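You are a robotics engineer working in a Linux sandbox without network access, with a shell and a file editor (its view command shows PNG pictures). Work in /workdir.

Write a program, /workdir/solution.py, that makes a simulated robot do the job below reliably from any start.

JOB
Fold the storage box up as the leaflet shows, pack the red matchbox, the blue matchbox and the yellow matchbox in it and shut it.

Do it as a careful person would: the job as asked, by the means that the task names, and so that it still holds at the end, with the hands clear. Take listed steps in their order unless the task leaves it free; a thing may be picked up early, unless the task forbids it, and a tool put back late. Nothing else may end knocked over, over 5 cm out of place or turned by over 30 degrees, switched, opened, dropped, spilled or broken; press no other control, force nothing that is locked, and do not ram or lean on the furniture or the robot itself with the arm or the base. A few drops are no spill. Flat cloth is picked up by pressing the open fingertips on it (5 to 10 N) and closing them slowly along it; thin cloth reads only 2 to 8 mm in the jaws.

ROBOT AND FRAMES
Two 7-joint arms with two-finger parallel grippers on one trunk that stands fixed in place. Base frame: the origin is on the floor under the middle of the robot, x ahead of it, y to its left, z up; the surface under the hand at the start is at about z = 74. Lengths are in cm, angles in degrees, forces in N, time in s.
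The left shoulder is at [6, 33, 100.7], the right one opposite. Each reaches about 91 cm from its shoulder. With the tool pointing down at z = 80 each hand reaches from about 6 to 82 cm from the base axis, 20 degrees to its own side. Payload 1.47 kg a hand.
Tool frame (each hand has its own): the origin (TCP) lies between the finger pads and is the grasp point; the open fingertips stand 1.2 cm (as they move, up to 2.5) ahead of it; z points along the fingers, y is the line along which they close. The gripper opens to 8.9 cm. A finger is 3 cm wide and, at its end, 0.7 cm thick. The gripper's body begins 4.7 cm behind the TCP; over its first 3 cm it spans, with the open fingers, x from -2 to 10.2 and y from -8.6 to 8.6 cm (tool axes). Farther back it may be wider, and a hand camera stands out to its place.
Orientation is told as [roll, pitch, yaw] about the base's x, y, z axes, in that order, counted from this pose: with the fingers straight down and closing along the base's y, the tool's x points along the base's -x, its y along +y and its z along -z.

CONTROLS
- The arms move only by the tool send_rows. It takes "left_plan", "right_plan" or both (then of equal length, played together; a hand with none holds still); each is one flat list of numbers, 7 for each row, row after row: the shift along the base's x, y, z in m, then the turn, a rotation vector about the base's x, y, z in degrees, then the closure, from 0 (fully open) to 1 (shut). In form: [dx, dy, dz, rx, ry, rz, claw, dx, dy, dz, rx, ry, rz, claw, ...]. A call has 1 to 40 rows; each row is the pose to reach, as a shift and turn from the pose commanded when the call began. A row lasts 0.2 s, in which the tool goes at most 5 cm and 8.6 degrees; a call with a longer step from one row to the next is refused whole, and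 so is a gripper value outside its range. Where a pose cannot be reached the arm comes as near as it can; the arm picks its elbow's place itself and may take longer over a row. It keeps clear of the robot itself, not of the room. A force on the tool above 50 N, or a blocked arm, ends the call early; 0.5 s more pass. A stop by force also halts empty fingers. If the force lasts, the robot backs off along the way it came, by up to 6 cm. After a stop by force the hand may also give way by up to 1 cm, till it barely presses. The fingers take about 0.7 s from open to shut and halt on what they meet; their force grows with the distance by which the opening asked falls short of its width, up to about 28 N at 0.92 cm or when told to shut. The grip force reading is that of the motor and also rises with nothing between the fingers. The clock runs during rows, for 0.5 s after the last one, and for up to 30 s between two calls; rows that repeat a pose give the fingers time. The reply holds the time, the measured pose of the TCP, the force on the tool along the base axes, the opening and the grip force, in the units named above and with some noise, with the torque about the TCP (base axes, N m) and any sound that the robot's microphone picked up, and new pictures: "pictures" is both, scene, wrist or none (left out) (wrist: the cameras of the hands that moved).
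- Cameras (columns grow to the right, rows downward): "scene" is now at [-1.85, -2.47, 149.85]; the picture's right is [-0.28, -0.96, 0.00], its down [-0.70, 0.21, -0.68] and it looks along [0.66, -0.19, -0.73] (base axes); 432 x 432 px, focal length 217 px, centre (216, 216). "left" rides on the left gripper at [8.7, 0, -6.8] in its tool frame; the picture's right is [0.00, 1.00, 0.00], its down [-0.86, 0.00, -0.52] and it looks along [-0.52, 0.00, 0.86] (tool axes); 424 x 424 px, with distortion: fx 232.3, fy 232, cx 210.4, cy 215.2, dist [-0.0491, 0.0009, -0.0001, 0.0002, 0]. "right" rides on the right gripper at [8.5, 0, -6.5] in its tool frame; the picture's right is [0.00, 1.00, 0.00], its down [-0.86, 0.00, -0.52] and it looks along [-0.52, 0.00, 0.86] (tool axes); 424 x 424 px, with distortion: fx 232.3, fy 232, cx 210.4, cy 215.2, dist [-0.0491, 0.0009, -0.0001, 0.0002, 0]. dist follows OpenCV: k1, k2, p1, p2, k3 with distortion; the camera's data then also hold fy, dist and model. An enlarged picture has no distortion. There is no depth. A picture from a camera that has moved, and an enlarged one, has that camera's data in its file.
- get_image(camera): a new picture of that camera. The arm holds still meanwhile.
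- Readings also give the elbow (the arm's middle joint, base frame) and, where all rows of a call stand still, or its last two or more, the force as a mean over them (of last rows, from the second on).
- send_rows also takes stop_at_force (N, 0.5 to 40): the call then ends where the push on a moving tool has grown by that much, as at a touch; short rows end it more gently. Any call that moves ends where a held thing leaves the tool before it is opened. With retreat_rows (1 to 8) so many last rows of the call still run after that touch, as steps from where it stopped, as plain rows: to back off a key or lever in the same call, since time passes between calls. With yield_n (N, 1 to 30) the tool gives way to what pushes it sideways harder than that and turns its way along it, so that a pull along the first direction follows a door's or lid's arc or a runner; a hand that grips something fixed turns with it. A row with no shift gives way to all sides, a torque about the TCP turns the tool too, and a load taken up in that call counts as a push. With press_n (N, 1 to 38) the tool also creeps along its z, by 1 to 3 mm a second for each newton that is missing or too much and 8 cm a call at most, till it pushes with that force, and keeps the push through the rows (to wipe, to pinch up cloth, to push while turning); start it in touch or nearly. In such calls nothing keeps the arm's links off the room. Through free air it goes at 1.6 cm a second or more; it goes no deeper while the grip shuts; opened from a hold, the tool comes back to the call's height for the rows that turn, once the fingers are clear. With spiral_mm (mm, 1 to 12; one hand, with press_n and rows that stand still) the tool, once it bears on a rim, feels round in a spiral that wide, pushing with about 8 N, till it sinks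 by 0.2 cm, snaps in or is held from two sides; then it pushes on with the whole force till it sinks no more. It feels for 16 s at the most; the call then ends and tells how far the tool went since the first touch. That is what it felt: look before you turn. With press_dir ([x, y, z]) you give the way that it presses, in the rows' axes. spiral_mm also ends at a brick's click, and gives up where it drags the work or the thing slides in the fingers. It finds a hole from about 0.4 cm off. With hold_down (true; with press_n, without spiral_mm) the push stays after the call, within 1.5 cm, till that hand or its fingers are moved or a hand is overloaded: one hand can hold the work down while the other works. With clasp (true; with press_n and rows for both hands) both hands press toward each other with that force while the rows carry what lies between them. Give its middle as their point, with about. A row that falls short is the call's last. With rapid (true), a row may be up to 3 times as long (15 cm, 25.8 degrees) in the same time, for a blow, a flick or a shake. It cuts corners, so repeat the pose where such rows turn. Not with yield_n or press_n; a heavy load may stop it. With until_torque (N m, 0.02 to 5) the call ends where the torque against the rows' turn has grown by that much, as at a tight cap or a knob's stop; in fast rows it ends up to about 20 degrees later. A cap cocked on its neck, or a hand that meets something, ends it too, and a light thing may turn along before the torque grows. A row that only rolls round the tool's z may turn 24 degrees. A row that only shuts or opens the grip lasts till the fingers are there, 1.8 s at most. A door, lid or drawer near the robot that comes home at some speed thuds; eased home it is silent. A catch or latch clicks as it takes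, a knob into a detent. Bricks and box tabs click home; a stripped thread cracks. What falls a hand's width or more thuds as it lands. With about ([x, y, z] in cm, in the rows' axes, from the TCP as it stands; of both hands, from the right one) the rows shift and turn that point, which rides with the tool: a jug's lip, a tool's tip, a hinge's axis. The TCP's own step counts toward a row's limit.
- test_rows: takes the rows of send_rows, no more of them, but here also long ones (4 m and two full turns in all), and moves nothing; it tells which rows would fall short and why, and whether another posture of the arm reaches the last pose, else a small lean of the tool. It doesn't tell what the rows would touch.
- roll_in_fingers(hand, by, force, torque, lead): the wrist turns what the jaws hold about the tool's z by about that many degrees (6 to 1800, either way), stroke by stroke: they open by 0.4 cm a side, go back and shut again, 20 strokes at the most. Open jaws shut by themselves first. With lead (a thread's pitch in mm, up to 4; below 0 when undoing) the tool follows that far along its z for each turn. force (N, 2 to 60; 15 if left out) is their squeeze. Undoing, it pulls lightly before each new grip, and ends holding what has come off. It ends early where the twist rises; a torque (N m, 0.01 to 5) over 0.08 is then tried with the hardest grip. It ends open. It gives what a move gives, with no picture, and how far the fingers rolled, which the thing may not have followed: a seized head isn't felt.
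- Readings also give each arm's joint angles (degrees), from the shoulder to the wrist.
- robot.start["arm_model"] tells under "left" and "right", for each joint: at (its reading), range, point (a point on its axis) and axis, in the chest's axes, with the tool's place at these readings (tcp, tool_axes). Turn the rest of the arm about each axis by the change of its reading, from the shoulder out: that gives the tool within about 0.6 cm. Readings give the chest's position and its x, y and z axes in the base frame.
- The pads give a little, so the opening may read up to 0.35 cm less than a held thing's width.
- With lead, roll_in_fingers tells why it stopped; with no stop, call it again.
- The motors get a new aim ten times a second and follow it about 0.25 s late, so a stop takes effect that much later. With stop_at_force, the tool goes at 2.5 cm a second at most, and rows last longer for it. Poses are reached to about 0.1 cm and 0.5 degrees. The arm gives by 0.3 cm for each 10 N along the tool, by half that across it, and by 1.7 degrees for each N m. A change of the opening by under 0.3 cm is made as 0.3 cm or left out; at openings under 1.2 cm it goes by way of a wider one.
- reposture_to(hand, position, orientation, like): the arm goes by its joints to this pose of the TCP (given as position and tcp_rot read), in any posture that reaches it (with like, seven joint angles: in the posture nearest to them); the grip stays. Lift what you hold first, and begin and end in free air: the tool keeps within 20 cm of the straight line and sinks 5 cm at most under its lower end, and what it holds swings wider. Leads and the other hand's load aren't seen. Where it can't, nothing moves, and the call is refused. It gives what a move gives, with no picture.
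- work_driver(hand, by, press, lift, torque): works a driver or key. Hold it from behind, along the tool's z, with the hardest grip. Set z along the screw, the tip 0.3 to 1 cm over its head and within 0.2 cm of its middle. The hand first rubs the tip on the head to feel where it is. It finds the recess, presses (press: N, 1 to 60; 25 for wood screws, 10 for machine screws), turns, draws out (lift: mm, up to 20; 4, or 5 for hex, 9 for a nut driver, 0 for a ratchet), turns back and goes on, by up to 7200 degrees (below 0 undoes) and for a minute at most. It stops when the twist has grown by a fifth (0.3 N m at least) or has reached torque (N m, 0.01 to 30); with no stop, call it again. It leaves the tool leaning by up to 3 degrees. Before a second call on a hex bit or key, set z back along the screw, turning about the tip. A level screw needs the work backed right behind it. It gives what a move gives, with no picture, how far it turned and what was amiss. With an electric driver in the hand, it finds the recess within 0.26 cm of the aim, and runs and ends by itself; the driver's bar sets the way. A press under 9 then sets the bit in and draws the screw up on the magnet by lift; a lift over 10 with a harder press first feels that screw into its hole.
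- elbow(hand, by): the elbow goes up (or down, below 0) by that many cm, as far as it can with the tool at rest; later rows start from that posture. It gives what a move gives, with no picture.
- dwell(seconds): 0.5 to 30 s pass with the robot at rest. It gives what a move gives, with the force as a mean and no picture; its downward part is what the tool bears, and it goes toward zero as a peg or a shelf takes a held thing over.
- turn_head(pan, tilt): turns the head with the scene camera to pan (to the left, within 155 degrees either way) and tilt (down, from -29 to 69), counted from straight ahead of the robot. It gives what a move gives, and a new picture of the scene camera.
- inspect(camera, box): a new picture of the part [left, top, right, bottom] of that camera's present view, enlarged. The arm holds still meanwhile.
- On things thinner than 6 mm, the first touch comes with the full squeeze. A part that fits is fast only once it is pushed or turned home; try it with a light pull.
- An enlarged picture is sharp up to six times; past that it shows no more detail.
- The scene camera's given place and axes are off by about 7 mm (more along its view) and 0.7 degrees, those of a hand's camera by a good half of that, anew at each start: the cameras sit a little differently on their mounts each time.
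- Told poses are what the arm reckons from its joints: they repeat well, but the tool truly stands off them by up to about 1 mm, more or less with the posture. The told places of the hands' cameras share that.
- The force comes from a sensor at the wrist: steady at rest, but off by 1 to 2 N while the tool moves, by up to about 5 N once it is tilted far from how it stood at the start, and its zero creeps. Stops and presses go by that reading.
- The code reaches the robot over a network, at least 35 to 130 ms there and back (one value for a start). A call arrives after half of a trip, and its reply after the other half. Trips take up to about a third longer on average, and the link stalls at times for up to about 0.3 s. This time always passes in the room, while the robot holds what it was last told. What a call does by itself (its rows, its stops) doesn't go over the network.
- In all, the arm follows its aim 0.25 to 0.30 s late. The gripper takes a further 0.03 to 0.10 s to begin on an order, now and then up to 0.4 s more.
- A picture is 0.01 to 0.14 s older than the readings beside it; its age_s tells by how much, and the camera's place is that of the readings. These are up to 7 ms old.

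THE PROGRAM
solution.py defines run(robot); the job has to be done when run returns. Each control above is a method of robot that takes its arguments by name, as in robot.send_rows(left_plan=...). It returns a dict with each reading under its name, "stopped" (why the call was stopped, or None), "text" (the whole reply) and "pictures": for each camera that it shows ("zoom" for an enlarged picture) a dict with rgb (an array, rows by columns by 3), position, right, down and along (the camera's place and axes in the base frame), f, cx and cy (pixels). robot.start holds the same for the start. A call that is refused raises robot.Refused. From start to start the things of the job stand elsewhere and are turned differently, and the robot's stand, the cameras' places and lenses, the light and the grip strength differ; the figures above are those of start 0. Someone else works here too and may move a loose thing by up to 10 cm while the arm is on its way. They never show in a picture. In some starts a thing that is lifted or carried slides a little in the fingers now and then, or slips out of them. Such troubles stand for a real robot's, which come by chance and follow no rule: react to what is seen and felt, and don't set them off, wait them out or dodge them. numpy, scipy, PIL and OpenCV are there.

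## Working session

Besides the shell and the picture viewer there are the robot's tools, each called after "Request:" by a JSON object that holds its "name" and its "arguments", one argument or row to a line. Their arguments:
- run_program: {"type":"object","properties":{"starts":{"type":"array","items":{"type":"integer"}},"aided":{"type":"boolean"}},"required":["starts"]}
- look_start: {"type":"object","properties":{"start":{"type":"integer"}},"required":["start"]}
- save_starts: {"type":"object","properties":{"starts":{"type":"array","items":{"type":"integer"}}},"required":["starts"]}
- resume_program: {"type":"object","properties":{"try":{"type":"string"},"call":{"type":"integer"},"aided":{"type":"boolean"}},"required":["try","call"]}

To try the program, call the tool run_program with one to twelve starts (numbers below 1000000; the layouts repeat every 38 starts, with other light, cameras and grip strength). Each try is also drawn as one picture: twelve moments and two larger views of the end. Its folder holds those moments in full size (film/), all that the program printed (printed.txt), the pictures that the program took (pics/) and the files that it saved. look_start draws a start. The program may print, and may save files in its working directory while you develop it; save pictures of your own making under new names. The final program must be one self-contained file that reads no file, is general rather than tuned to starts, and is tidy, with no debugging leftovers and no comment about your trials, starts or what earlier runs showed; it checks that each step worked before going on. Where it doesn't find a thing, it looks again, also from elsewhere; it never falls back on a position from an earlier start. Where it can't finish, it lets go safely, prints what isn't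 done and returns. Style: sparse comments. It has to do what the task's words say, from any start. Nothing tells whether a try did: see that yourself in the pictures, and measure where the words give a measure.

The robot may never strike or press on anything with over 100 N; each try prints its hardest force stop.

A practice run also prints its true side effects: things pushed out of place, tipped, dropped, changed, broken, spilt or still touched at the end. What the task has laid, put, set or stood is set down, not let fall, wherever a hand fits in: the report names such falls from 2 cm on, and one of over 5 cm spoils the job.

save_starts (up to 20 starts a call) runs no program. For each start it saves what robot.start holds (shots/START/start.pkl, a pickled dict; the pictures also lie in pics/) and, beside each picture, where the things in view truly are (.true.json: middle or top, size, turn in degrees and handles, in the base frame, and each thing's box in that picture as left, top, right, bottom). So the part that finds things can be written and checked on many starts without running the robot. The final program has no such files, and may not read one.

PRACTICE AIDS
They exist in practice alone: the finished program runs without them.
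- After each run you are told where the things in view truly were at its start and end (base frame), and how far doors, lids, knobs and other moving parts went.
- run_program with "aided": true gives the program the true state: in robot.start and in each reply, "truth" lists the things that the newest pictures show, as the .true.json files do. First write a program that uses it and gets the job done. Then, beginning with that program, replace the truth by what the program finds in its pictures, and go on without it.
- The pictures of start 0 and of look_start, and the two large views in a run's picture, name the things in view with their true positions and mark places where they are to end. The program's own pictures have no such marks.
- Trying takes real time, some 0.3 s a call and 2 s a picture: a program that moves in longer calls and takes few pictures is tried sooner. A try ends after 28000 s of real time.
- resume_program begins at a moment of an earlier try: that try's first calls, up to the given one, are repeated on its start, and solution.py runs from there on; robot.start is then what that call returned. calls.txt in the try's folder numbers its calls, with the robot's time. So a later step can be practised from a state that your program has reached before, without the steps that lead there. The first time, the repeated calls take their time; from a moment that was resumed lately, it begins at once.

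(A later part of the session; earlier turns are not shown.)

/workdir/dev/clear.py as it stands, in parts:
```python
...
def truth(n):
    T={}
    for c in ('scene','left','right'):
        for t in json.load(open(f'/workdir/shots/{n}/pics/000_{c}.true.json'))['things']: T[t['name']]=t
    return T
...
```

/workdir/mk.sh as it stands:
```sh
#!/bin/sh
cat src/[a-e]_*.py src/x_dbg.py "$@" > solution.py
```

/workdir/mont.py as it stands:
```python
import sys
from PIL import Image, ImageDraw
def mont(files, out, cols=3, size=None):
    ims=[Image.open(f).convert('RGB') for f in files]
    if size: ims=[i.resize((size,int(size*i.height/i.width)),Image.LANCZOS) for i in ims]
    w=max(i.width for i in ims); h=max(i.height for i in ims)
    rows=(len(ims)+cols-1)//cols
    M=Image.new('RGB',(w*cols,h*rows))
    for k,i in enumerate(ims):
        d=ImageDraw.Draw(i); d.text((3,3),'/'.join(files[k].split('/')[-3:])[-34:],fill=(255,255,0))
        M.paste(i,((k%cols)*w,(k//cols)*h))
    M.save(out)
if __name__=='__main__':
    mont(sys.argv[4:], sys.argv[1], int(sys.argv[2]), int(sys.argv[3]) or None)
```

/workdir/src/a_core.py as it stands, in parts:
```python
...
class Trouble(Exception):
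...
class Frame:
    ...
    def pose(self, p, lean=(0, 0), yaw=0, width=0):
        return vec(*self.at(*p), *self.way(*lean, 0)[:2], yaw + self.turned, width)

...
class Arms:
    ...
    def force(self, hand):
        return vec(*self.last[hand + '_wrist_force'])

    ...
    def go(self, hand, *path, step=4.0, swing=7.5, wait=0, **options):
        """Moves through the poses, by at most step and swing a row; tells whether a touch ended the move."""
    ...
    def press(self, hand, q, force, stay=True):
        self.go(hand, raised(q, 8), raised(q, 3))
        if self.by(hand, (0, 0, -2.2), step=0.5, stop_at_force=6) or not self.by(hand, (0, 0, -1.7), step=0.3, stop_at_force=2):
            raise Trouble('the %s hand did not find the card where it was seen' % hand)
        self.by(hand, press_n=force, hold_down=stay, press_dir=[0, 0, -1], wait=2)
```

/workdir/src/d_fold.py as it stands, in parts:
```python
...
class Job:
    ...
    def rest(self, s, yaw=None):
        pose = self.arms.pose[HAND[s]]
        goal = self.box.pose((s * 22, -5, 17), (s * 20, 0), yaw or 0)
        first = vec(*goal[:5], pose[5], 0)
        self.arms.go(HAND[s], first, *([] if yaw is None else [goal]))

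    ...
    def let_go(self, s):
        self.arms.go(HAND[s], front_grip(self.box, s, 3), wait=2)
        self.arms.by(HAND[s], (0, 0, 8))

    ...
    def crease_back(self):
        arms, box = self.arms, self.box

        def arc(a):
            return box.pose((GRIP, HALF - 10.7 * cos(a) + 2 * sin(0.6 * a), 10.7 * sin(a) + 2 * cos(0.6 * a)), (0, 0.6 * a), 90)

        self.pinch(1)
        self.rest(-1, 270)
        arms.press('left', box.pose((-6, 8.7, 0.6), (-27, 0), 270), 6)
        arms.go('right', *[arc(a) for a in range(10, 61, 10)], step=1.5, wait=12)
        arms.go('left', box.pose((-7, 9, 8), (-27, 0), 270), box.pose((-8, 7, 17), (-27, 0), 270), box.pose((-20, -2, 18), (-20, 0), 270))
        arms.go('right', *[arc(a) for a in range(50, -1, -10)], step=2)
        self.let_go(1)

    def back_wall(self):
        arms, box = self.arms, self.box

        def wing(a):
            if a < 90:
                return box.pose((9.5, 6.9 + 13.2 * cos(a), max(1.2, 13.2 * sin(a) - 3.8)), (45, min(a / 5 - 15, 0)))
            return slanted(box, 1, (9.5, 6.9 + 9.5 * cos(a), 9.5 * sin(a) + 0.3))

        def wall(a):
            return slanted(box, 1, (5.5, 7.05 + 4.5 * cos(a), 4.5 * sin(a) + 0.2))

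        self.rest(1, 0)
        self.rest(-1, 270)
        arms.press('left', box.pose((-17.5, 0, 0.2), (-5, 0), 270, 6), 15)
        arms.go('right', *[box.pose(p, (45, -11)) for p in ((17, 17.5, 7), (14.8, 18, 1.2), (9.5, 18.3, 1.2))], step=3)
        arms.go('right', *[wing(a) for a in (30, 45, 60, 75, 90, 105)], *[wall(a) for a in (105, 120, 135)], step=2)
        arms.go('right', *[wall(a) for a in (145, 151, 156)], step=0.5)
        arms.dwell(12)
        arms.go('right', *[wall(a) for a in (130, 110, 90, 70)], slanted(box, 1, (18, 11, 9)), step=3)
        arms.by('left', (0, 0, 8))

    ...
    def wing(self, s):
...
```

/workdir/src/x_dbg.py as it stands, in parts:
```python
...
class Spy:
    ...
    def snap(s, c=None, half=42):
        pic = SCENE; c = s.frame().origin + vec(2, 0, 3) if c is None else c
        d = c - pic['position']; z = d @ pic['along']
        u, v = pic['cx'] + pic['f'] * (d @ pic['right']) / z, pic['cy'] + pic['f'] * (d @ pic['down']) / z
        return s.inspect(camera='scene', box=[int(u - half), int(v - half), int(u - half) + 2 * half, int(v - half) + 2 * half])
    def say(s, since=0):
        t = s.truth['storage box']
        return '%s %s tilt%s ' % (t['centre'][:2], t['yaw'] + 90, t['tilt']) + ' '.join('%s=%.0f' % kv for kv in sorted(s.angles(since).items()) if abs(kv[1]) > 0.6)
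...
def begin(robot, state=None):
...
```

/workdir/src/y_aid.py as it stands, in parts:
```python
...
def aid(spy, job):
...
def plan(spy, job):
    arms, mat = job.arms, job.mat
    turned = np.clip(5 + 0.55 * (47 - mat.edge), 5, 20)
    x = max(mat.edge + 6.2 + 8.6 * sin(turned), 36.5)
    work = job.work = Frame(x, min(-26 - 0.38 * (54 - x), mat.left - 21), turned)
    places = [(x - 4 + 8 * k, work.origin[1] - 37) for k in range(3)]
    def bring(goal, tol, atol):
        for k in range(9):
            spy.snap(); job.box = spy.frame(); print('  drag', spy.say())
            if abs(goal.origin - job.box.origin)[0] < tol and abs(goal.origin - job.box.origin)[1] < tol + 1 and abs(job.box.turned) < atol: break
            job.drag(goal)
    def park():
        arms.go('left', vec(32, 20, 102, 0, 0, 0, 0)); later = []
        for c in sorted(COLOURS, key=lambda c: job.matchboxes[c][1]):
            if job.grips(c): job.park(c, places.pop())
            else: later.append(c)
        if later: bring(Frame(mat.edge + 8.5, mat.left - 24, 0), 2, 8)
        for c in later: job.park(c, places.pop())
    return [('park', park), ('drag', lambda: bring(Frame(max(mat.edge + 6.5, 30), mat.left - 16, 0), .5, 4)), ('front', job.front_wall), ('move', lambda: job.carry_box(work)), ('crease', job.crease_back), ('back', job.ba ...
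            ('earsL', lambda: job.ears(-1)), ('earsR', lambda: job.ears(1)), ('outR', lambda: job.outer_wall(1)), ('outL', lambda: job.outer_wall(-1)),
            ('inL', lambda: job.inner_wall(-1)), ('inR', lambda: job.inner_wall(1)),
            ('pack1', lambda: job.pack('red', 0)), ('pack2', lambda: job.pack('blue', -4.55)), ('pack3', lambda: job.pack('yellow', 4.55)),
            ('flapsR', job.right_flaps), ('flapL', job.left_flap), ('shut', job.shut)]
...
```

```bash
cd /workdir && ls runs/045_start4 && cat runs/045_start4/trace.txt | tail -20; cat runs/045_start4/printed.txt | tail -20; grep -n "def back_wall" -A32 dev/steps.py
```

```text
calls.txt
film
film.png
looks.pkl
pics
poses.pkl
printed.txt
solution.py
state_135.pkl
state_148.pkl
state_167.pkl
trace.txt
153 crease t271 l tip[-5.9  8.7  3.8] F[0.3 0.2 0. ] w0.00 
154 crease t273 l tip[-5.9  8.7  1.4] F[ 0.4  0.2 -0.1] w0.00 
155 crease t274 l tip[-5.9  8.7  0.8] F[0.6 0.1 0.3] w0.00 stopped in row 4 (left hand): touch
156 crease t275 l tip[-5.9  8.7  0.8] F[-1.6 -1.8  5.8] w0.00 
157 crease t281 r tip[ 3.9  1.1 10.9] F[ 1.7 -1.6  0.7] w0.20 
158 crease t283 l tip[-20.1  -2.1  17.3] F[-0.1  0.7 -0.1] w0.00 
159 crease t286 r tip[ 3.8 -5.3  2. ] F[-0.1  0.5  0.4] w0.20 
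160 crease t288 r tip[ 3.9 -5.6  2. ] F[-0.1  0.1  0. ] w2.99 
161 crease t289 r tip[ 3.8 -5.4 10. ] F[ 0.   0.  -0.3] w2.99 
162 crease t290 l tip[-21.9  -5.   17. ] F[ 0.3 -0.1 -0.1] w0.00 
163 crease t292 r tip[22.  -5.  16.9] F[0.  0.1 0. ] w0.00 
164 crease t296 r tip[ 0.  -1.1 23.4] F[-0.2  0.1  0. ] w8.87 
168 back t298 r tip[22.1 -5.1 17. ] F[ 0.3  0.1 -0.1] w0.00 
169 back t299 l tip[-22.  -5.  17.] F[ 0.   0.2 -0.1] w0.00 
170 back t302 l tip[-17.4   0.    3.3] F[ 0.1  0.2 -0.2] w6.00 
171 back t304 l tip[-17.4  -0.    1.1] F[-0.1  0.3 -0.1] w6.00 
172 back t306 l tip[-17.4   0.    0.3] F[0.2 0.5 1. ] w6.00 stopped in row 5 (left hand): touch
173 back t307 l tip[-17.4   0.1   0.3] F[-4.2 -3.3 13.7] w6.21 
174 back t311 r tip[10.2 18.3  1.4] F[8.6 4.2 1.1] w0.00 
175 back t313 r tip[9.3 8.9 9.1] F[ 0.7  0.8 -0.8] w0.00 stopped in row 10 (left hand): the force on the tool passed its limit at 50 N (the readings are from after the stop); the commanded pose is now the measured one
# 135 move t240
  look [54.0, -26.1] 5.0 tilt0 FW=86
# 148 crease t258
  look [53.3, -26.2] 4.0 tilt24 BW=24 FW=82 LBE=1
# 167 back t296
    175 back r stopped in row 10 (left hand): the force on the tool passed its limit at 50 N (the readings are from after the stop); the commanded pose is now the me
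Traceback (most recent call last):
  File "solution.py", line 746, in run
    mark(spy, name); step()
                     ~~~~^^
  File "solution.py", line 347, in back_wall
    arms.go('right', *[wing(a) for a in (30, 45, 60, 75, 90, 105)], *[wall(a) for a in (105, 120, 135)], step=2)
    ~~~~~~~^^^^^^^^^^^^^^^^^^^^^^^^^^^^^^^^^^^^^^^^^^^^^^^^^^^^^^^^^^^^^^^^^^^^^^^^^^^^^^^^^^^^^^^^^^^^^^^^^^^^^
  File "solution.py", line 172, in go
    raise Trouble('the %s hand was stopped' % hand)
<run_path>.Trouble: the right hand was stopped
43:def back_wall(b, F):
44-    b.go('right', F.q((20, 0, 14), (20, 0), 45), side_q(F, 1, (18, 18.5, 7)), side_q(F, 1, (14.5, 18.5, 1.2)), side_q(F, 1, (9.5, 18.5, 1.2)), v=3); rep(b, 'right', 'under')
45-    b.go('right', *[wing_push(F, a) for a in (30, 45, 60)], v=2); snap(b); rep(b, 'right', 60)
46-    b.go('right', *[wing_push(F, a) for a in (75, 90, 98)], v=2, wait=5); snap(b); rep(b, 'right', 98)
47-    b.go('right', *[wing_push(F, a) for a in (90, 75, 60, 45)], v=3); rep(b, 'right', 45)
48-    b.go('left', F.q((-8, 0, 7), (-25, -5), 270))
49-    press(b, 'left', F.q((-17.5, 0, 0.2), (-5, 0), 270, 6), 15); rep(b, 'left', 'hold')
50-    b.go('right', *[wing_push(F, a) for a in (60, 75, 90, 105)], *[wall_push(F, 1, a) for a in (105, 120, 135)], v=2); snap(b); rep(b, 'right', 135)
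51-    for a in (145, 151, 156):
52-        b.go('right', wall_push(F, 1, a), v=1); snap(b); rep(b, 'right', a)
53-    b.robot.dwell(seconds=12); snap(b); rep(b, 'right', 'held')
54-    b.go('right', *[wall_push(F, 1, a) for a in (130, 110, 90, 70)], side_q(F, 1, (18, 11, 9)), v=3); snap(b); rep(b, 'right', 'off')
55-    b.by('left', (0, 0, 8))
56-def ear(b, F, s, side, most=140):
57-    h = HAND[s]
58-    def at(e, r=3.1): return side_q(F, s, (8.8 + r * cos(e), side * (5.45 - r * sin(e) + 1.55 * np.clip((90 - e) / 25, -1, 1)), 1.6))
59-    start = side_q(F, s, (12.3, side * 8.5, 1.6))
60-    b.go(h, but(start, d=F.R @ V(s * 5, 0, 7)), start)
61-    b.go(h, at(0, 3.7), at(25, 3.6), at(50, 3.3), *[at(e) for e in (70, 90, 115, most)], v=1.5, wait=4); snap(b); rep(b, h, 'ear')
62-    b.go(h, at(110), at(80), but(at(80), d=F.R @ V(s * 7, 0, 6))); rep(b, h, 'ear off')
63-def tipped(F, s, a):
64-    x, z = 8.57 - GRIP, 2.0
65-    return F.q((s * (8.57 - x * cos(a) + z * sin(a)), FRONT, x * sin(a) + z * cos(a) + 0.35 * sin(a)), (s * a, 0), outward(s))
66-def anvil(b, F, s, most=58):
67-    h = HAND[s]
68-    b.go(h, *[tipped(F, s, a) for a in np.linspace(0, most, 5)], w=6, wait=10); snap(b); rep(b, h, 'anvil', F)
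69-    b.go(h, *[tipped(F, s, a) for a in np.linspace(most, 0, 5)]); snap(b); rep(b, h, 'level', F)
70-def park(b, F, s, yaw): b.go(HAND[s], F.q((s * 22, -5, 16), (s * 20, 0), b.q[HAND[s]][5], 0), F.q((s * 22, -5, 16), (s * 20, 0), yaw, 0))
71-def swap(b, F, s):
72-    """hand s takes the front wall, the other one clears off"""
73-    park(b, F, s, outward(s)); let_go(b, F, -s); park(b, F, -s, 0); pinch(b, F, s); rep(b, HAND[s], 'pinch', F)
74-def lean_out(F, s, a, tip=0):
75-    x, z = 8.57 - GRIP, 2.0 * cos(a)
```

```bash
cd /workdir && ls runs/045_start4/film runs/045_start4/pics; python3 mont.py tmp/m.png 2 600 $(ls runs/045_start4/film/* | tail -4)
```

```text
runs/045_start4/film:
00_0s.png
01_18s.png
02_43s.png
03_65s.png
04_86s.png
05_103s.png
06_126s.png
07_157s.png
08_186s.png
09_228s.png
10_269s.png
11_313s.png

runs/045_start4/pics:
164_zoom.json
164_zoom.png
176_right.json
176_right.png
177_zoom.json
177_zoom.png
178_zoom.json
178_zoom.png
197_right.json
197_right.png
198_zoom.json
198_zoom.png
199_zoom.json
199_zoom.png
```

View /workdir/tmp/m.png

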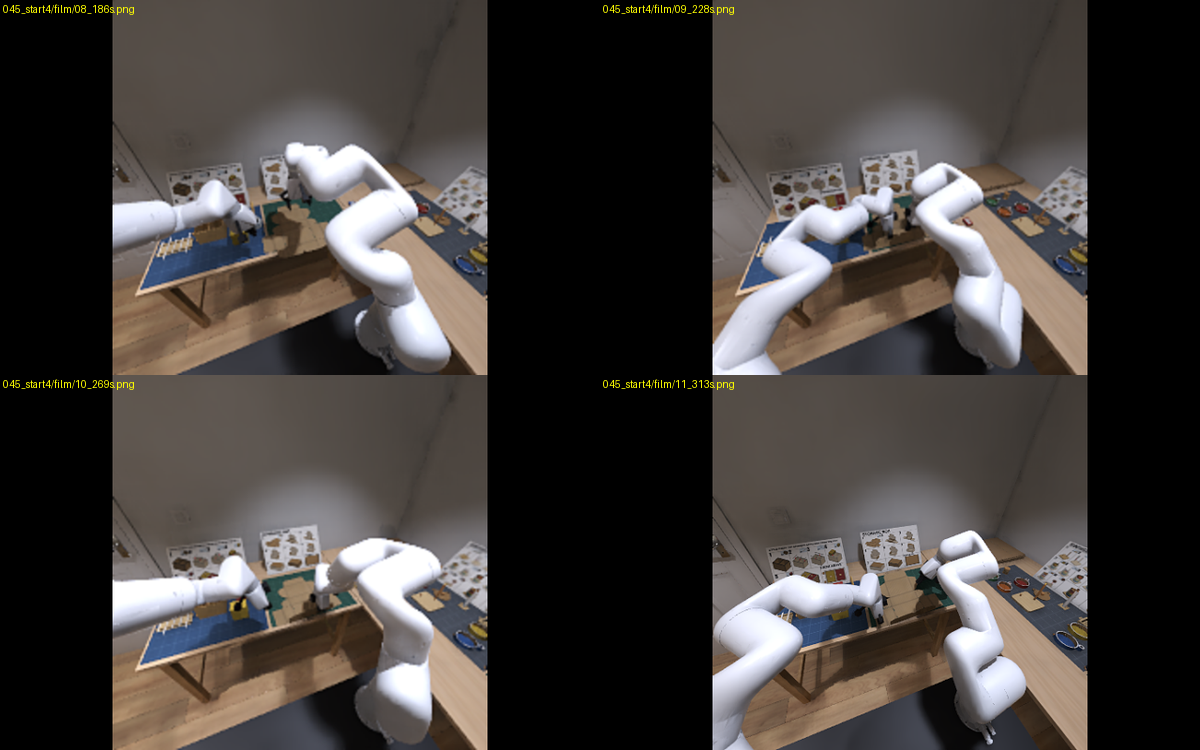

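```bash
cd /workdir && cat > src/t.py <<'EOF'
def run(robot):
    spy, job = begin(robot, ('045_start4', 167)); aid(spy, job); arms, box = job.arms, job.box
    spy.snap(half=30); print(spy.say(), spy.truth['storage box'])
    job.rest(1, 0); job.rest(-1, 270)
    arms.press('left', box.pose((-17.5, 0, 0.2), (-5, 0), 270, 6), 15)
    spy.snap(half=30); print(spy.say(), spy.truth['storage box'])
    for p in ((17, 17.5, 7), (14.8, 18, 1.2), (12, 18, 1.2), (9.5, 18.3, 1.2)):
        arms.go('right', box.pose(p, (45, -11)), step=3); print(arms.force('right'), arms.force('left'))
        spy.snap(half=30); print(spy.say())
    spy.get_image(camera='right'); spy.get_image(camera='left')
EOF
./mk.sh src/y_aid.py src/t.py
```

```text
(no output)
```

Request:
{"name": "resume_program", "arguments": {
  "try": "045_start4",
  "call": 167,
  "aided": true
}}

```text
start 4: the program ran to its end; ended at 313 s after 18 calls; force stops 0; side effects: keepsake left inner is still touched; keepsake right dust is still touched; picture: runs/046_start4/film.png
truly, at the start (base frame, cm): storage box middle [63.0, -24.2, 74.1], turned -58.0 degrees; red matchbox middle [78.1, -0.3, 74.8], turned 7.0 degrees; storage box inside top [63.3, -24.0, 74.2], turned -58.0 degrees; blue matchbox middle [66.3, -48.7, 74.8], turned 126.0 degrees; yellow matchbox middle [83.6, -7.4, 75.0], turned -58.0 degrees; storage box right front ear middle [61.9, -37.4, 74.1], turned to -0.0 degrees (shut 90.0, open 0.0); storage box front wall middle [56.2, -28.5, 74.1], turned to 0.0 degrees (shut 90.0, open 0.0); short paste brush middle [69.4, 1.5, 83.6], turned -90.0 degrees; yellow little drawer middle [61.0, 10.5, 79.2], turned 0.0 degrees; storage box right outer wall middle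 [68.9, -33.8, 74.1], turned to -0.0 degrees (shut 90.0, open 0.0); storage box left front ear middle [50.6, -19.3, 74.1], turned to -0.0 degrees (shut 90.0, open 0.0); storage box right wall top middle [70.5, -36.3, 74.1], turned to -0.0 degrees (shut 90.0, open 0.0); storage box left inner wall middle [53.9, -9.7, 74.1], turned to 0.0 degrees (shut 90.0, open 0.0); storage box right inner wall middle [72.0, -38.7, 74.1], turned to 0.0 degrees (shut 90.0, open 0.0); storage box left wall top middle [55.4, -12.1, 74.1], turned to 0.0 degrees (shut 90.0, open 0.0); glue pot middle [68.5, 1.5, 77.3], turned -90.0 degrees
truly, at the end (base frame, cm): storage box middle [53.0, -26.2, 74.4], turned -85.0 degrees; storage box inside top [53.4, -26.2, 74.5], turned -85.0 degrees; storage box left inner wall middle [51.6, -9.2, 74.1], turned to 0.0 degrees (shut 90.0, open 0.0); storage box left wall top middle [51.8, -12.0, 74.1], turned to -0.0 degrees (shut 90.0, open 0.0); storage box right lid wing middle [69.0, -34.5, 79.0], turned to 1.3 degrees (shut 90.0, open 0.0); storage box left outer wall middle [52.1, -15.0, 74.1], turned to 2.0 degrees (shut 90.0, open 0.0); storage box left front ear middle [46.4, -16.0, 76.5], turned to 0.3 degrees (shut 90.0, open 0.0); storage box left back ear middle [59.8, -14.9, 75.1], turned to 0.8 degrees (shut 90.0, open 0.0); storage box right back ear middle [61.5, -36.2, 75.8], turned to 1.1 degrees (shut 90.0, open 0.0); storage box lid middle [68.1, -24.8, 78.5], turned to -0.4 degrees (shut 90.0, open 0.0); storage box tuck flap middle [75.1, -24.2, 81.5], turned to 0.2 degrees (shut 90.0, open 0.0); storage box back wall middle [60.8, -25.5, 75.5], turned to 23.2 degrees (shut 90.0, open 0.0); storage box left lid wing middle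 [67.4, -15.1, 78.3], turned to 0.6 degrees (shut 90.0, open 0.0); storage box right outer wall middle [53.9, -37.5, 74.8], turned to -0.4 degrees (shut 90.0, open 0.0); storage box right wall top middle [54.2, -40.4, 74.8], turned to -0.0 degrees (shut 90.0, open 0.0); storage box front wall middle [47.3, -26.6, 77.0], turned to 81.6 degrees (shut 90.0, open 0.0)
truly, parts that move: storage box right front ear turns from 90 (shut) to 0 (open) degrees: -0 at the start, -0 to 0.1 on the way, 0.1 at the end; storage box front wall turns from 90 (shut) to 0 (open) degrees: 0 at the start, 0 to 90.3 on the way, 81.6 at the end; storage box right outer wall turns from 90 (shut) to 0 (open) degrees: -0 at the start, -0.4 to 0.3 on the way, -0.4 at the end; storage box left front ear turns from 90 (shut) to 0 (open) degrees: -0 at the start, -0 to 0.3 on the way, 0.3 at the end; storage box right wall top turns from 90 (shut) to 0 (open) degrees: -0 at the start, -0 to -0 on the way, -0 at the end; storage box left inner wall turns from 90 (shut) to 0 (open) degrees: 0 at the start, -0.5 to 0.1 on the way, 0 at the end; storage box right inner wall turns from 90 (shut) to 0 (open) degrees: 0 at the start, 0 to 0 on the way, -0 at the end; storage box left wall top turns from 90 (shut) to 0 (open) degrees: 0 at the start, -0.6 to 0 on the way, -0 at the end
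[53.3, -26.2] 4.0 tilt24 BW=24 FW=82 LBE=1 RBE=1 RLW=1 {'name': 'storage box', 'centre': [53.3, -26.2, 76.3], 'size': [17.1, 10.7, 0.2], 'yaw': -86.0, 'tilt': 24, 'foot_top_z': [74.0, 78.5]}
[52.8, -26.3] 4.0 tilt0 BW=24 FW=82 LBE=1 RBE=1 RLW=1 {'name': 'storage box', 'centre': [52.8, -26.3, 74.1], 'size': [17.1, 10.7, 0.2], 'yaw': -86.0, 'tilt': 0, 'foot_top_z': [74.0, 74.2]}
[0.3 0.  0. ] [-3.7  4.2 15.2]
[52.8, -26.3] 4.0 tilt0 BW=24 FW=82 LBE=1 RBE=1 RLW=1
[ 0.3 -0.3  0. ] [-3.6  4.  15.1]
[52.8, -26.3] 4.0 tilt0 BW=24 FW=82 LBE=1 RBE=1 RLW=1
[0.4 0.  0. ] [-4.8  4.8 15.2]
[52.8, -26.3] 4.0 tilt0 BW=24 FW=82 LBE=1 RBE=1 RLW=1
[ 4.2 -6.4  1. ] [-3.2  4.2 14.4]
[53.0, -26.2] 5.0 tilt2 BW=23 FW=82 LBE=1 LOW=2 RBE=1 RLW=1
```

```bash
cd /workdir && ls runs/046_start4/pics; python3 mont.py tmp/m.png 4 400 $(ls runs/046_start4/pics/*.png | tail -8)
```

```text
201_zoom.json
201_zoom.png
202_zoom.json
202_zoom.png
210_zoom.json
210_zoom.png
212_zoom.json
212_zoom.png
214_zoom.json
214_zoom.png
216_zoom.json
216_zoom.png
218_zoom.json
218_zoom.png
219_right.json
219_right.png
220_left.json
220_left.png
```

View /workdir/tmp/m.png

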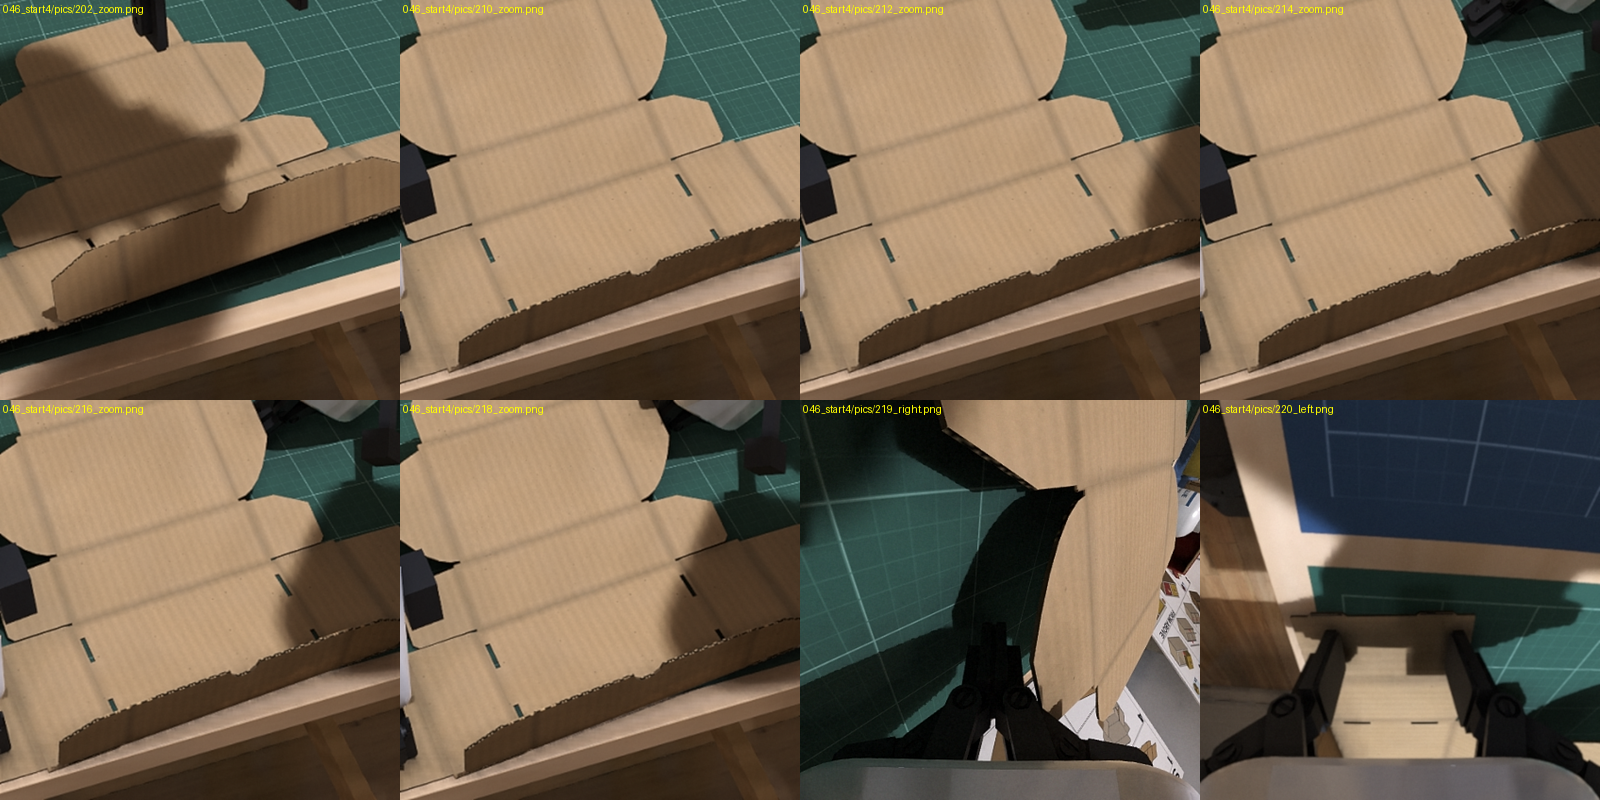

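```bash
cd /workdir && sed -n 20,43p dev/steps.py; ls dev
```

```text
    b.move({'left': [but(pad(0, -3, 0.9), d=(0, 0, 14))], 'right': [but(hold, d=(0, 0, 10))]})
    press(b, 'right', hold, 15); rep(b, 'right', 'hold')
    b.go('left', pad(0, -3, 0.9), pad(0, 2.2, 0.9), v=2); rep(b, 'left', 'in')
    b.go('left', *[pad(a, 2.2 - a / 75) for a in (0, 10, 20, 35, 50, 63, 76, 90)], *[over(a) for a in (105, 120, 132, 144, 153)], v=1.5); rep(b, 'left', 'over')
    b.robot.dwell(seconds=12); snap(b); rep(b, 'left', 'over')
    b.go('left', over(110), but(over(80), d=(0, 0, 4)), F.q((-14, -5, 14), (-15, 0), 270, 0)); rep(b, 'left', 'back')
    b.by('right', (1, 0, 8)); rep(b, 'right', 'up')
def crease_back(b, F):
    pinch(b, F, 1); rep(b, 'right', 'pinch')
    press(b, 'left', F.q((-6, 9.0, 0.6), (-22, 8), 270), 6); rep(b, 'left', 'hold')
    def arc(be):
        t = be * 0.6
        return F.q((GRIP, 5.35 - 10.7 * cos(be) + 2 * sin(t), 10.7 * sin(be) + 2 * cos(t)), (0, t), 90)
    b.go('right', *[arc(x) for x in range(10, 61, 10)], v=1.5, wait=12); snap(b); rep(b, 'right', 60)
    b.go('left', F.q((-10, 10, 6), (-22, 8), 270), F.q((-20, 6, 18), (-15, 0), 270), F.q((-20, -2, 18), (-15, 0), 270)); rep(b, 'right', 'free')
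    b.go('right', *[arc(x) for x in range(50, -1, -10)], v=2); snap(b); rep(b, 'right', 'down')
    press(b, 'left', F.q((-6, 0, 0.6), (-25, -5), 270), 15); rep(b, 'left', 'hold')
    let_go(b, F, 1); snap(b); rep(b, 'right', 'up')
def side_q(F, s, p, lean=45, w=0): return finger(F, (s * p[0], p[1], p[2]), (s * lean, 0), 0, w, (-s, 0, 1))
def wing_push(F, a):
    if a < 90: return side_q(F, 1, (9.5, 6.9 + 13.2 * cos(a), max(1.2, 13.2 * sin(a) - 3.8)))
    return side_q(F, 1, (9.5, 6.9 + 9.5 * cos(a), 9.5 * sin(a) + 0.3))
def wall_push(F, s, a): return side_q(F, s, (5.5, 7.05 + 4.5 * cos(a), 4.5 * sin(a) + 0.2))
def back_wall(b, F):
cal1.py
clear.py
clear2.py
dry.py
dry2.py
dry3.py
e1.py
e10.py
e11.py
e12.py
e13.py
e14.py
e15.py
e16.py
e17.py
e18.py
e19.py
e2.py
e20.py
e21.py
e22.py
e23.py
e24.py
e3.py
e4.py
e5.py
e6.py
e7.py
e8.py
e9.py
lay.py
lib.py
lib_old.py
rect.py
steps.py
```

```bash
cd /workdir && python3 - <<'EOF'
p='src/d_fold.py'; s=open(p).read()
s=s.replace("""        arms.go('right', *[arc(a) for a in range(50, -1, -10)], step=2)
        self.let_go(1)
""","""        arms.go('right', *[arc(a) for a in range(50, -1, -10)], step=2)
        arms.press('left', box.pose((-6, 0, 0.6), (-25, -5), 270), 15)
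        self.let_go(1)
""")
s=s.replace("""        self.rest(1, 0)
        self.rest(-1, 270)
        arms.press('left', box.pose((-17.5, 0, 0.2), (-5, 0), 270, 6), 15)
        arms.go('right', *[box.pose(p, (45, -11)) for p in ((17, 17.5, 7), (14.8, 18, 1.2), (9.5, 18.3, 1.2))], step=3)
        arms.go('right', *[wing(a) for a in (30, 45, 60, 75, 90, 105)], *[wall(a) for a in (105, 120, 135)], step=2)
""","""        self.crease_back()
        self.rest(1, 0)
        arms.go('right', *[box.pose(p, (45, -11)) for p in ((17, 17.5, 7), (14.8, 18, 1.2), (10.5, 18.3, 1.2))], step=3)
        arms.go('right', *[wing(a) for a in (30, 45, 60, 75, 90, 98)], step=2, wait=5)
        arms.go('right', *[wing(a) for a in (90, 75, 60, 45)], step=3)
        arms.go('left', box.pose((-8, 0, 7), (-25, -5), 270))
        arms.press('left', box.pose((-17.5, 0, 0.2), (-5, 0), 270, 6), 15)
        arms.go('right', *[wing(a) for a in (60, 75, 90, 105)], *[wall(a) for a in (105, 120, 135)], step=2)
""")
open(p,'w').write(s)
p='src/a_core.py'; s=open(p).read()
s=s.replace("raise Trouble('the %s hand was stopped' % hand)","raise Trouble('a move of the %s hand was stopped by force' % hand)")
open(p,'w').write(s)
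p='src/y_aid.py'; s=open(p).read()
s=s.replace("('crease', job.crease_back), ","")
open(p,'w').write(s)
EOF
cat > src/t.py <<'EOF'
STATE, FROM, TO = [('045_start4',148)], 'back', 'shut'
EOF
./mk.sh src/y_aid.py src/t.py
```

```text
(no output)
```

Request:
{"name": "resume_program", "arguments": {
  "try": "045_start4",
  "call": 148,
  "aided": true
}}

```text
start 4: the program crashed; ended at 555 s after 136 calls; force stops 1, the hardest at 50 N; side effects: keepsake front is still touched; keepsake left inner is still touched; picture: runs/047_start4/film.png
truly, at the start (base frame, cm): storage box middle [63.0, -24.2, 74.1], turned -58.0 degrees; red matchbox middle [78.1, -0.3, 74.8], turned 7.0 degrees; storage box inside top [63.3, -24.0, 74.2], turned -58.0 degrees; blue matchbox middle [66.3, -48.7, 74.8], turned 126.0 degrees; yellow matchbox middle [83.6, -7.4, 75.0], turned -58.0 degrees; storage box right front ear middle [61.9, -37.4, 74.1], turned to -0.0 degrees (shut 90.0, open 0.0); storage box front wall middle [56.2, -28.5, 74.1], turned to 0.0 degrees (shut 90.0, open 0.0); short paste brush middle [69.4, 1.5, 83.6], turned -90.0 degrees; yellow little drawer middle [61.0, 10.5, 79.2], turned 0.0 degrees; storage box right outer wall middle [68.9, -33.8, 74.1], turned to -0.0 degrees (shut 90.0, open 0.0); storage box left front ear middle [50.6, -19.3, 74.1], turned to -0.0 degrees (shut 90.0, open 0.0); storage box right wall top middle [70.5, -36.3, 74.1], turned to -0.0 degrees (shut 90.0, open 0.0); storage box left inner wall middle [53.9, -9.7, 74.1], turned to 0.0 degrees (shut 90.0, open 0.0); storage box right inner wall middle [72.0, -38.7, 74.1], turned to 0.0 degrees (shut 90.0, open 0.0); storage box left wall top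 middle [55.4, -12.1, 74.1], turned to 0.0 degrees (shut 90.0, open 0.0); glue pot middle [68.5, 1.5, 77.3], turned -90.0 degrees
truly, at the end (base frame, cm): storage box middle [54.9, -25.9, 74.1], turned -82.0 degrees; red matchbox middle [49.8, -63.1, 74.8], turned 0.0 degrees; storage box inside top [55.3, -25.8, 74.2], turned -82.0 degrees; blue matchbox middle [66.0, -63.0, 74.8], turned 180.0 degrees; yellow matchbox middle [58.0, -62.9, 74.8], turned 0.0 degrees; storage box left inner wall middle [53.6, -16.0, 79.1], turned to 70.5 degrees (shut 90.0, open 0.0); storage box front wall middle [49.6, -26.6, 76.8], turned to 88.5 degrees (shut 90.0, open 0.0); storage box right front ear middle [53.0, -34.7, 76.7], turned to 85.8 degrees (shut 90.0, open 0.0); storage box left wall top middle [53.2, -13.5, 78.0], turned to 47.1 degrees (shut 90.0, open 0.0); storage box left front ear middle [50.7, -17.9, 76.7], turned to 86.6 degrees (shut 90.0, open 0.0); storage box left outer wall middle [53.5, -15.4, 76.0], turned to 43.3 degrees (shut 90.0, open 0.0); storage box left back ear middle [57.1, -16.7, 76.9], turned to 79.3 degrees (shut 90.0, open 0.0); storage box left lid wing middle [59.3, -15.4, 84.9], turned to 1.9 degrees (shut 90.0, open 0.0); storage box right outer wall middle [56.4, -36.3, 76.0], turned to 44.1 degrees (shut 90.0, open 0.0); storage box right back ear middle [59.5, -34.0, 76.9], turned to 81.8 degrees (shut 90.0, open 0.0); storage box right wall top middle [56.7, -38.4, 78.0], turned to 0.6 degrees (shut 90.0, open 0.0)
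truly, parts that move: storage box right front ear turns from 90 (shut) to 0 (open) degrees: -0 at the start, -0 to 162.2 on the way, 85.8 at the end; storage box front wall turns from 90 (shut) to 0 (open) degrees: 0 at the start, 0 to 91 on the way, 88.5 at the end; storage box right outer wall turns from 90 (shut) to 0 (open) degrees: -0 at the start, -0 to 86.7 on the way, 44.1 at the end; storage box left front ear turns from 90 (shut) to 0 (open) degrees: -0 at the start, -0 to 163 on the way, 86.6 at the end; storage box right wall top turns from 90 (shut) to 0 (open) degrees: -0 at the start, -3.3 to 8 on the way, 0.6 at the end; storage box left inner wall turns from 90 (shut) to 0 (open) degrees: 0 at the start, 0 to 108 on the way, 70.5 at the end; storage box right inner wall turns from 90 (shut) to 0 (open) degrees: 0 at the start, -3.1 to 7.3 on the way, 0.3 at the end; storage box left wall top turns from 90 (shut) to 0 (open) degrees: 0 at the start, -0.2 to 73.5 on the way, 47.1 at the end
# 148 back t259
    179 back l stopped in row 2 (left hand): the held thing left the tool; the commanded pose is now the measured one
  look [55.3, -25.9] 8.0 tilt0 BW=88 FW=85 L=1 LBE=-8 LLW=-1 RLW=9
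# 186 earsL t345
  look [55.2, -25.8] 8.0 tilt0 BW=73 FW=86 L=11 LBE=84 LFE=86 LLW=2 RLW=9
# 207 earsR t396
  look [55.2, -25.9] 8.0 tilt0 BW=91 FW=86 L=9 LBE=84 LFE=86 LLW=2 RBE=82 RFE=86 RLW=55
# 228 outR t442
  look [55.1, -25.8] 8.0 tilt0 BW=80 FW=86 L=9 LBE=83 LFE=86 LLW=2 LOW=1 RFE=86 RLW=55
# 246 outL t473
  look [55.0, -25.8] 8.0 tilt0 BW=80 FW=86 L=9 LBE=84 LFE=87 LIW=1 LLW=2 LOW=47 LWT=1 RFE=86 RLW=55
# 264 inL t513
    284 inL l stopped in row 4 (left hand): the force on the tool passed its limit at 50 N (the readings are from after the stop); the commanded pose is now the mea
Traceback (most recent call last):
  File "solution.py", line 750, in run
    mark(spy, name); step()
                     ~~~~^^
  File "solution.py", line 742, in <lambda>
    ('inL', lambda: job.inner_wall(-1)), ('inR', lambda: job.inner_wall(1)),
                    ~~~~~~~~~~~~~~^^^^
  File "solution.py", line 415, in inner_wall
    arms.go(hand, side_jaws(box, s, 7.05, 7, 0, 2.5), side_jaws(box, s, 7.05, 2.2, 0, 2.5), wait=1)
    ~~~~~~~^^^^^^^^^^^^^^^^^^^^^^^^^^^^^^^^^^^^^^^^^^^^^^^^^^^^^^^^^^^^^^^^^^^^^^^^^^^^^^^^^^^^^^^^
  File "solution.py", line 172, in go
    raise Trouble('a move of the %s hand was stopped by force' % hand)
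<run_path>.Trouble: a move of the left hand was stopped by force
```

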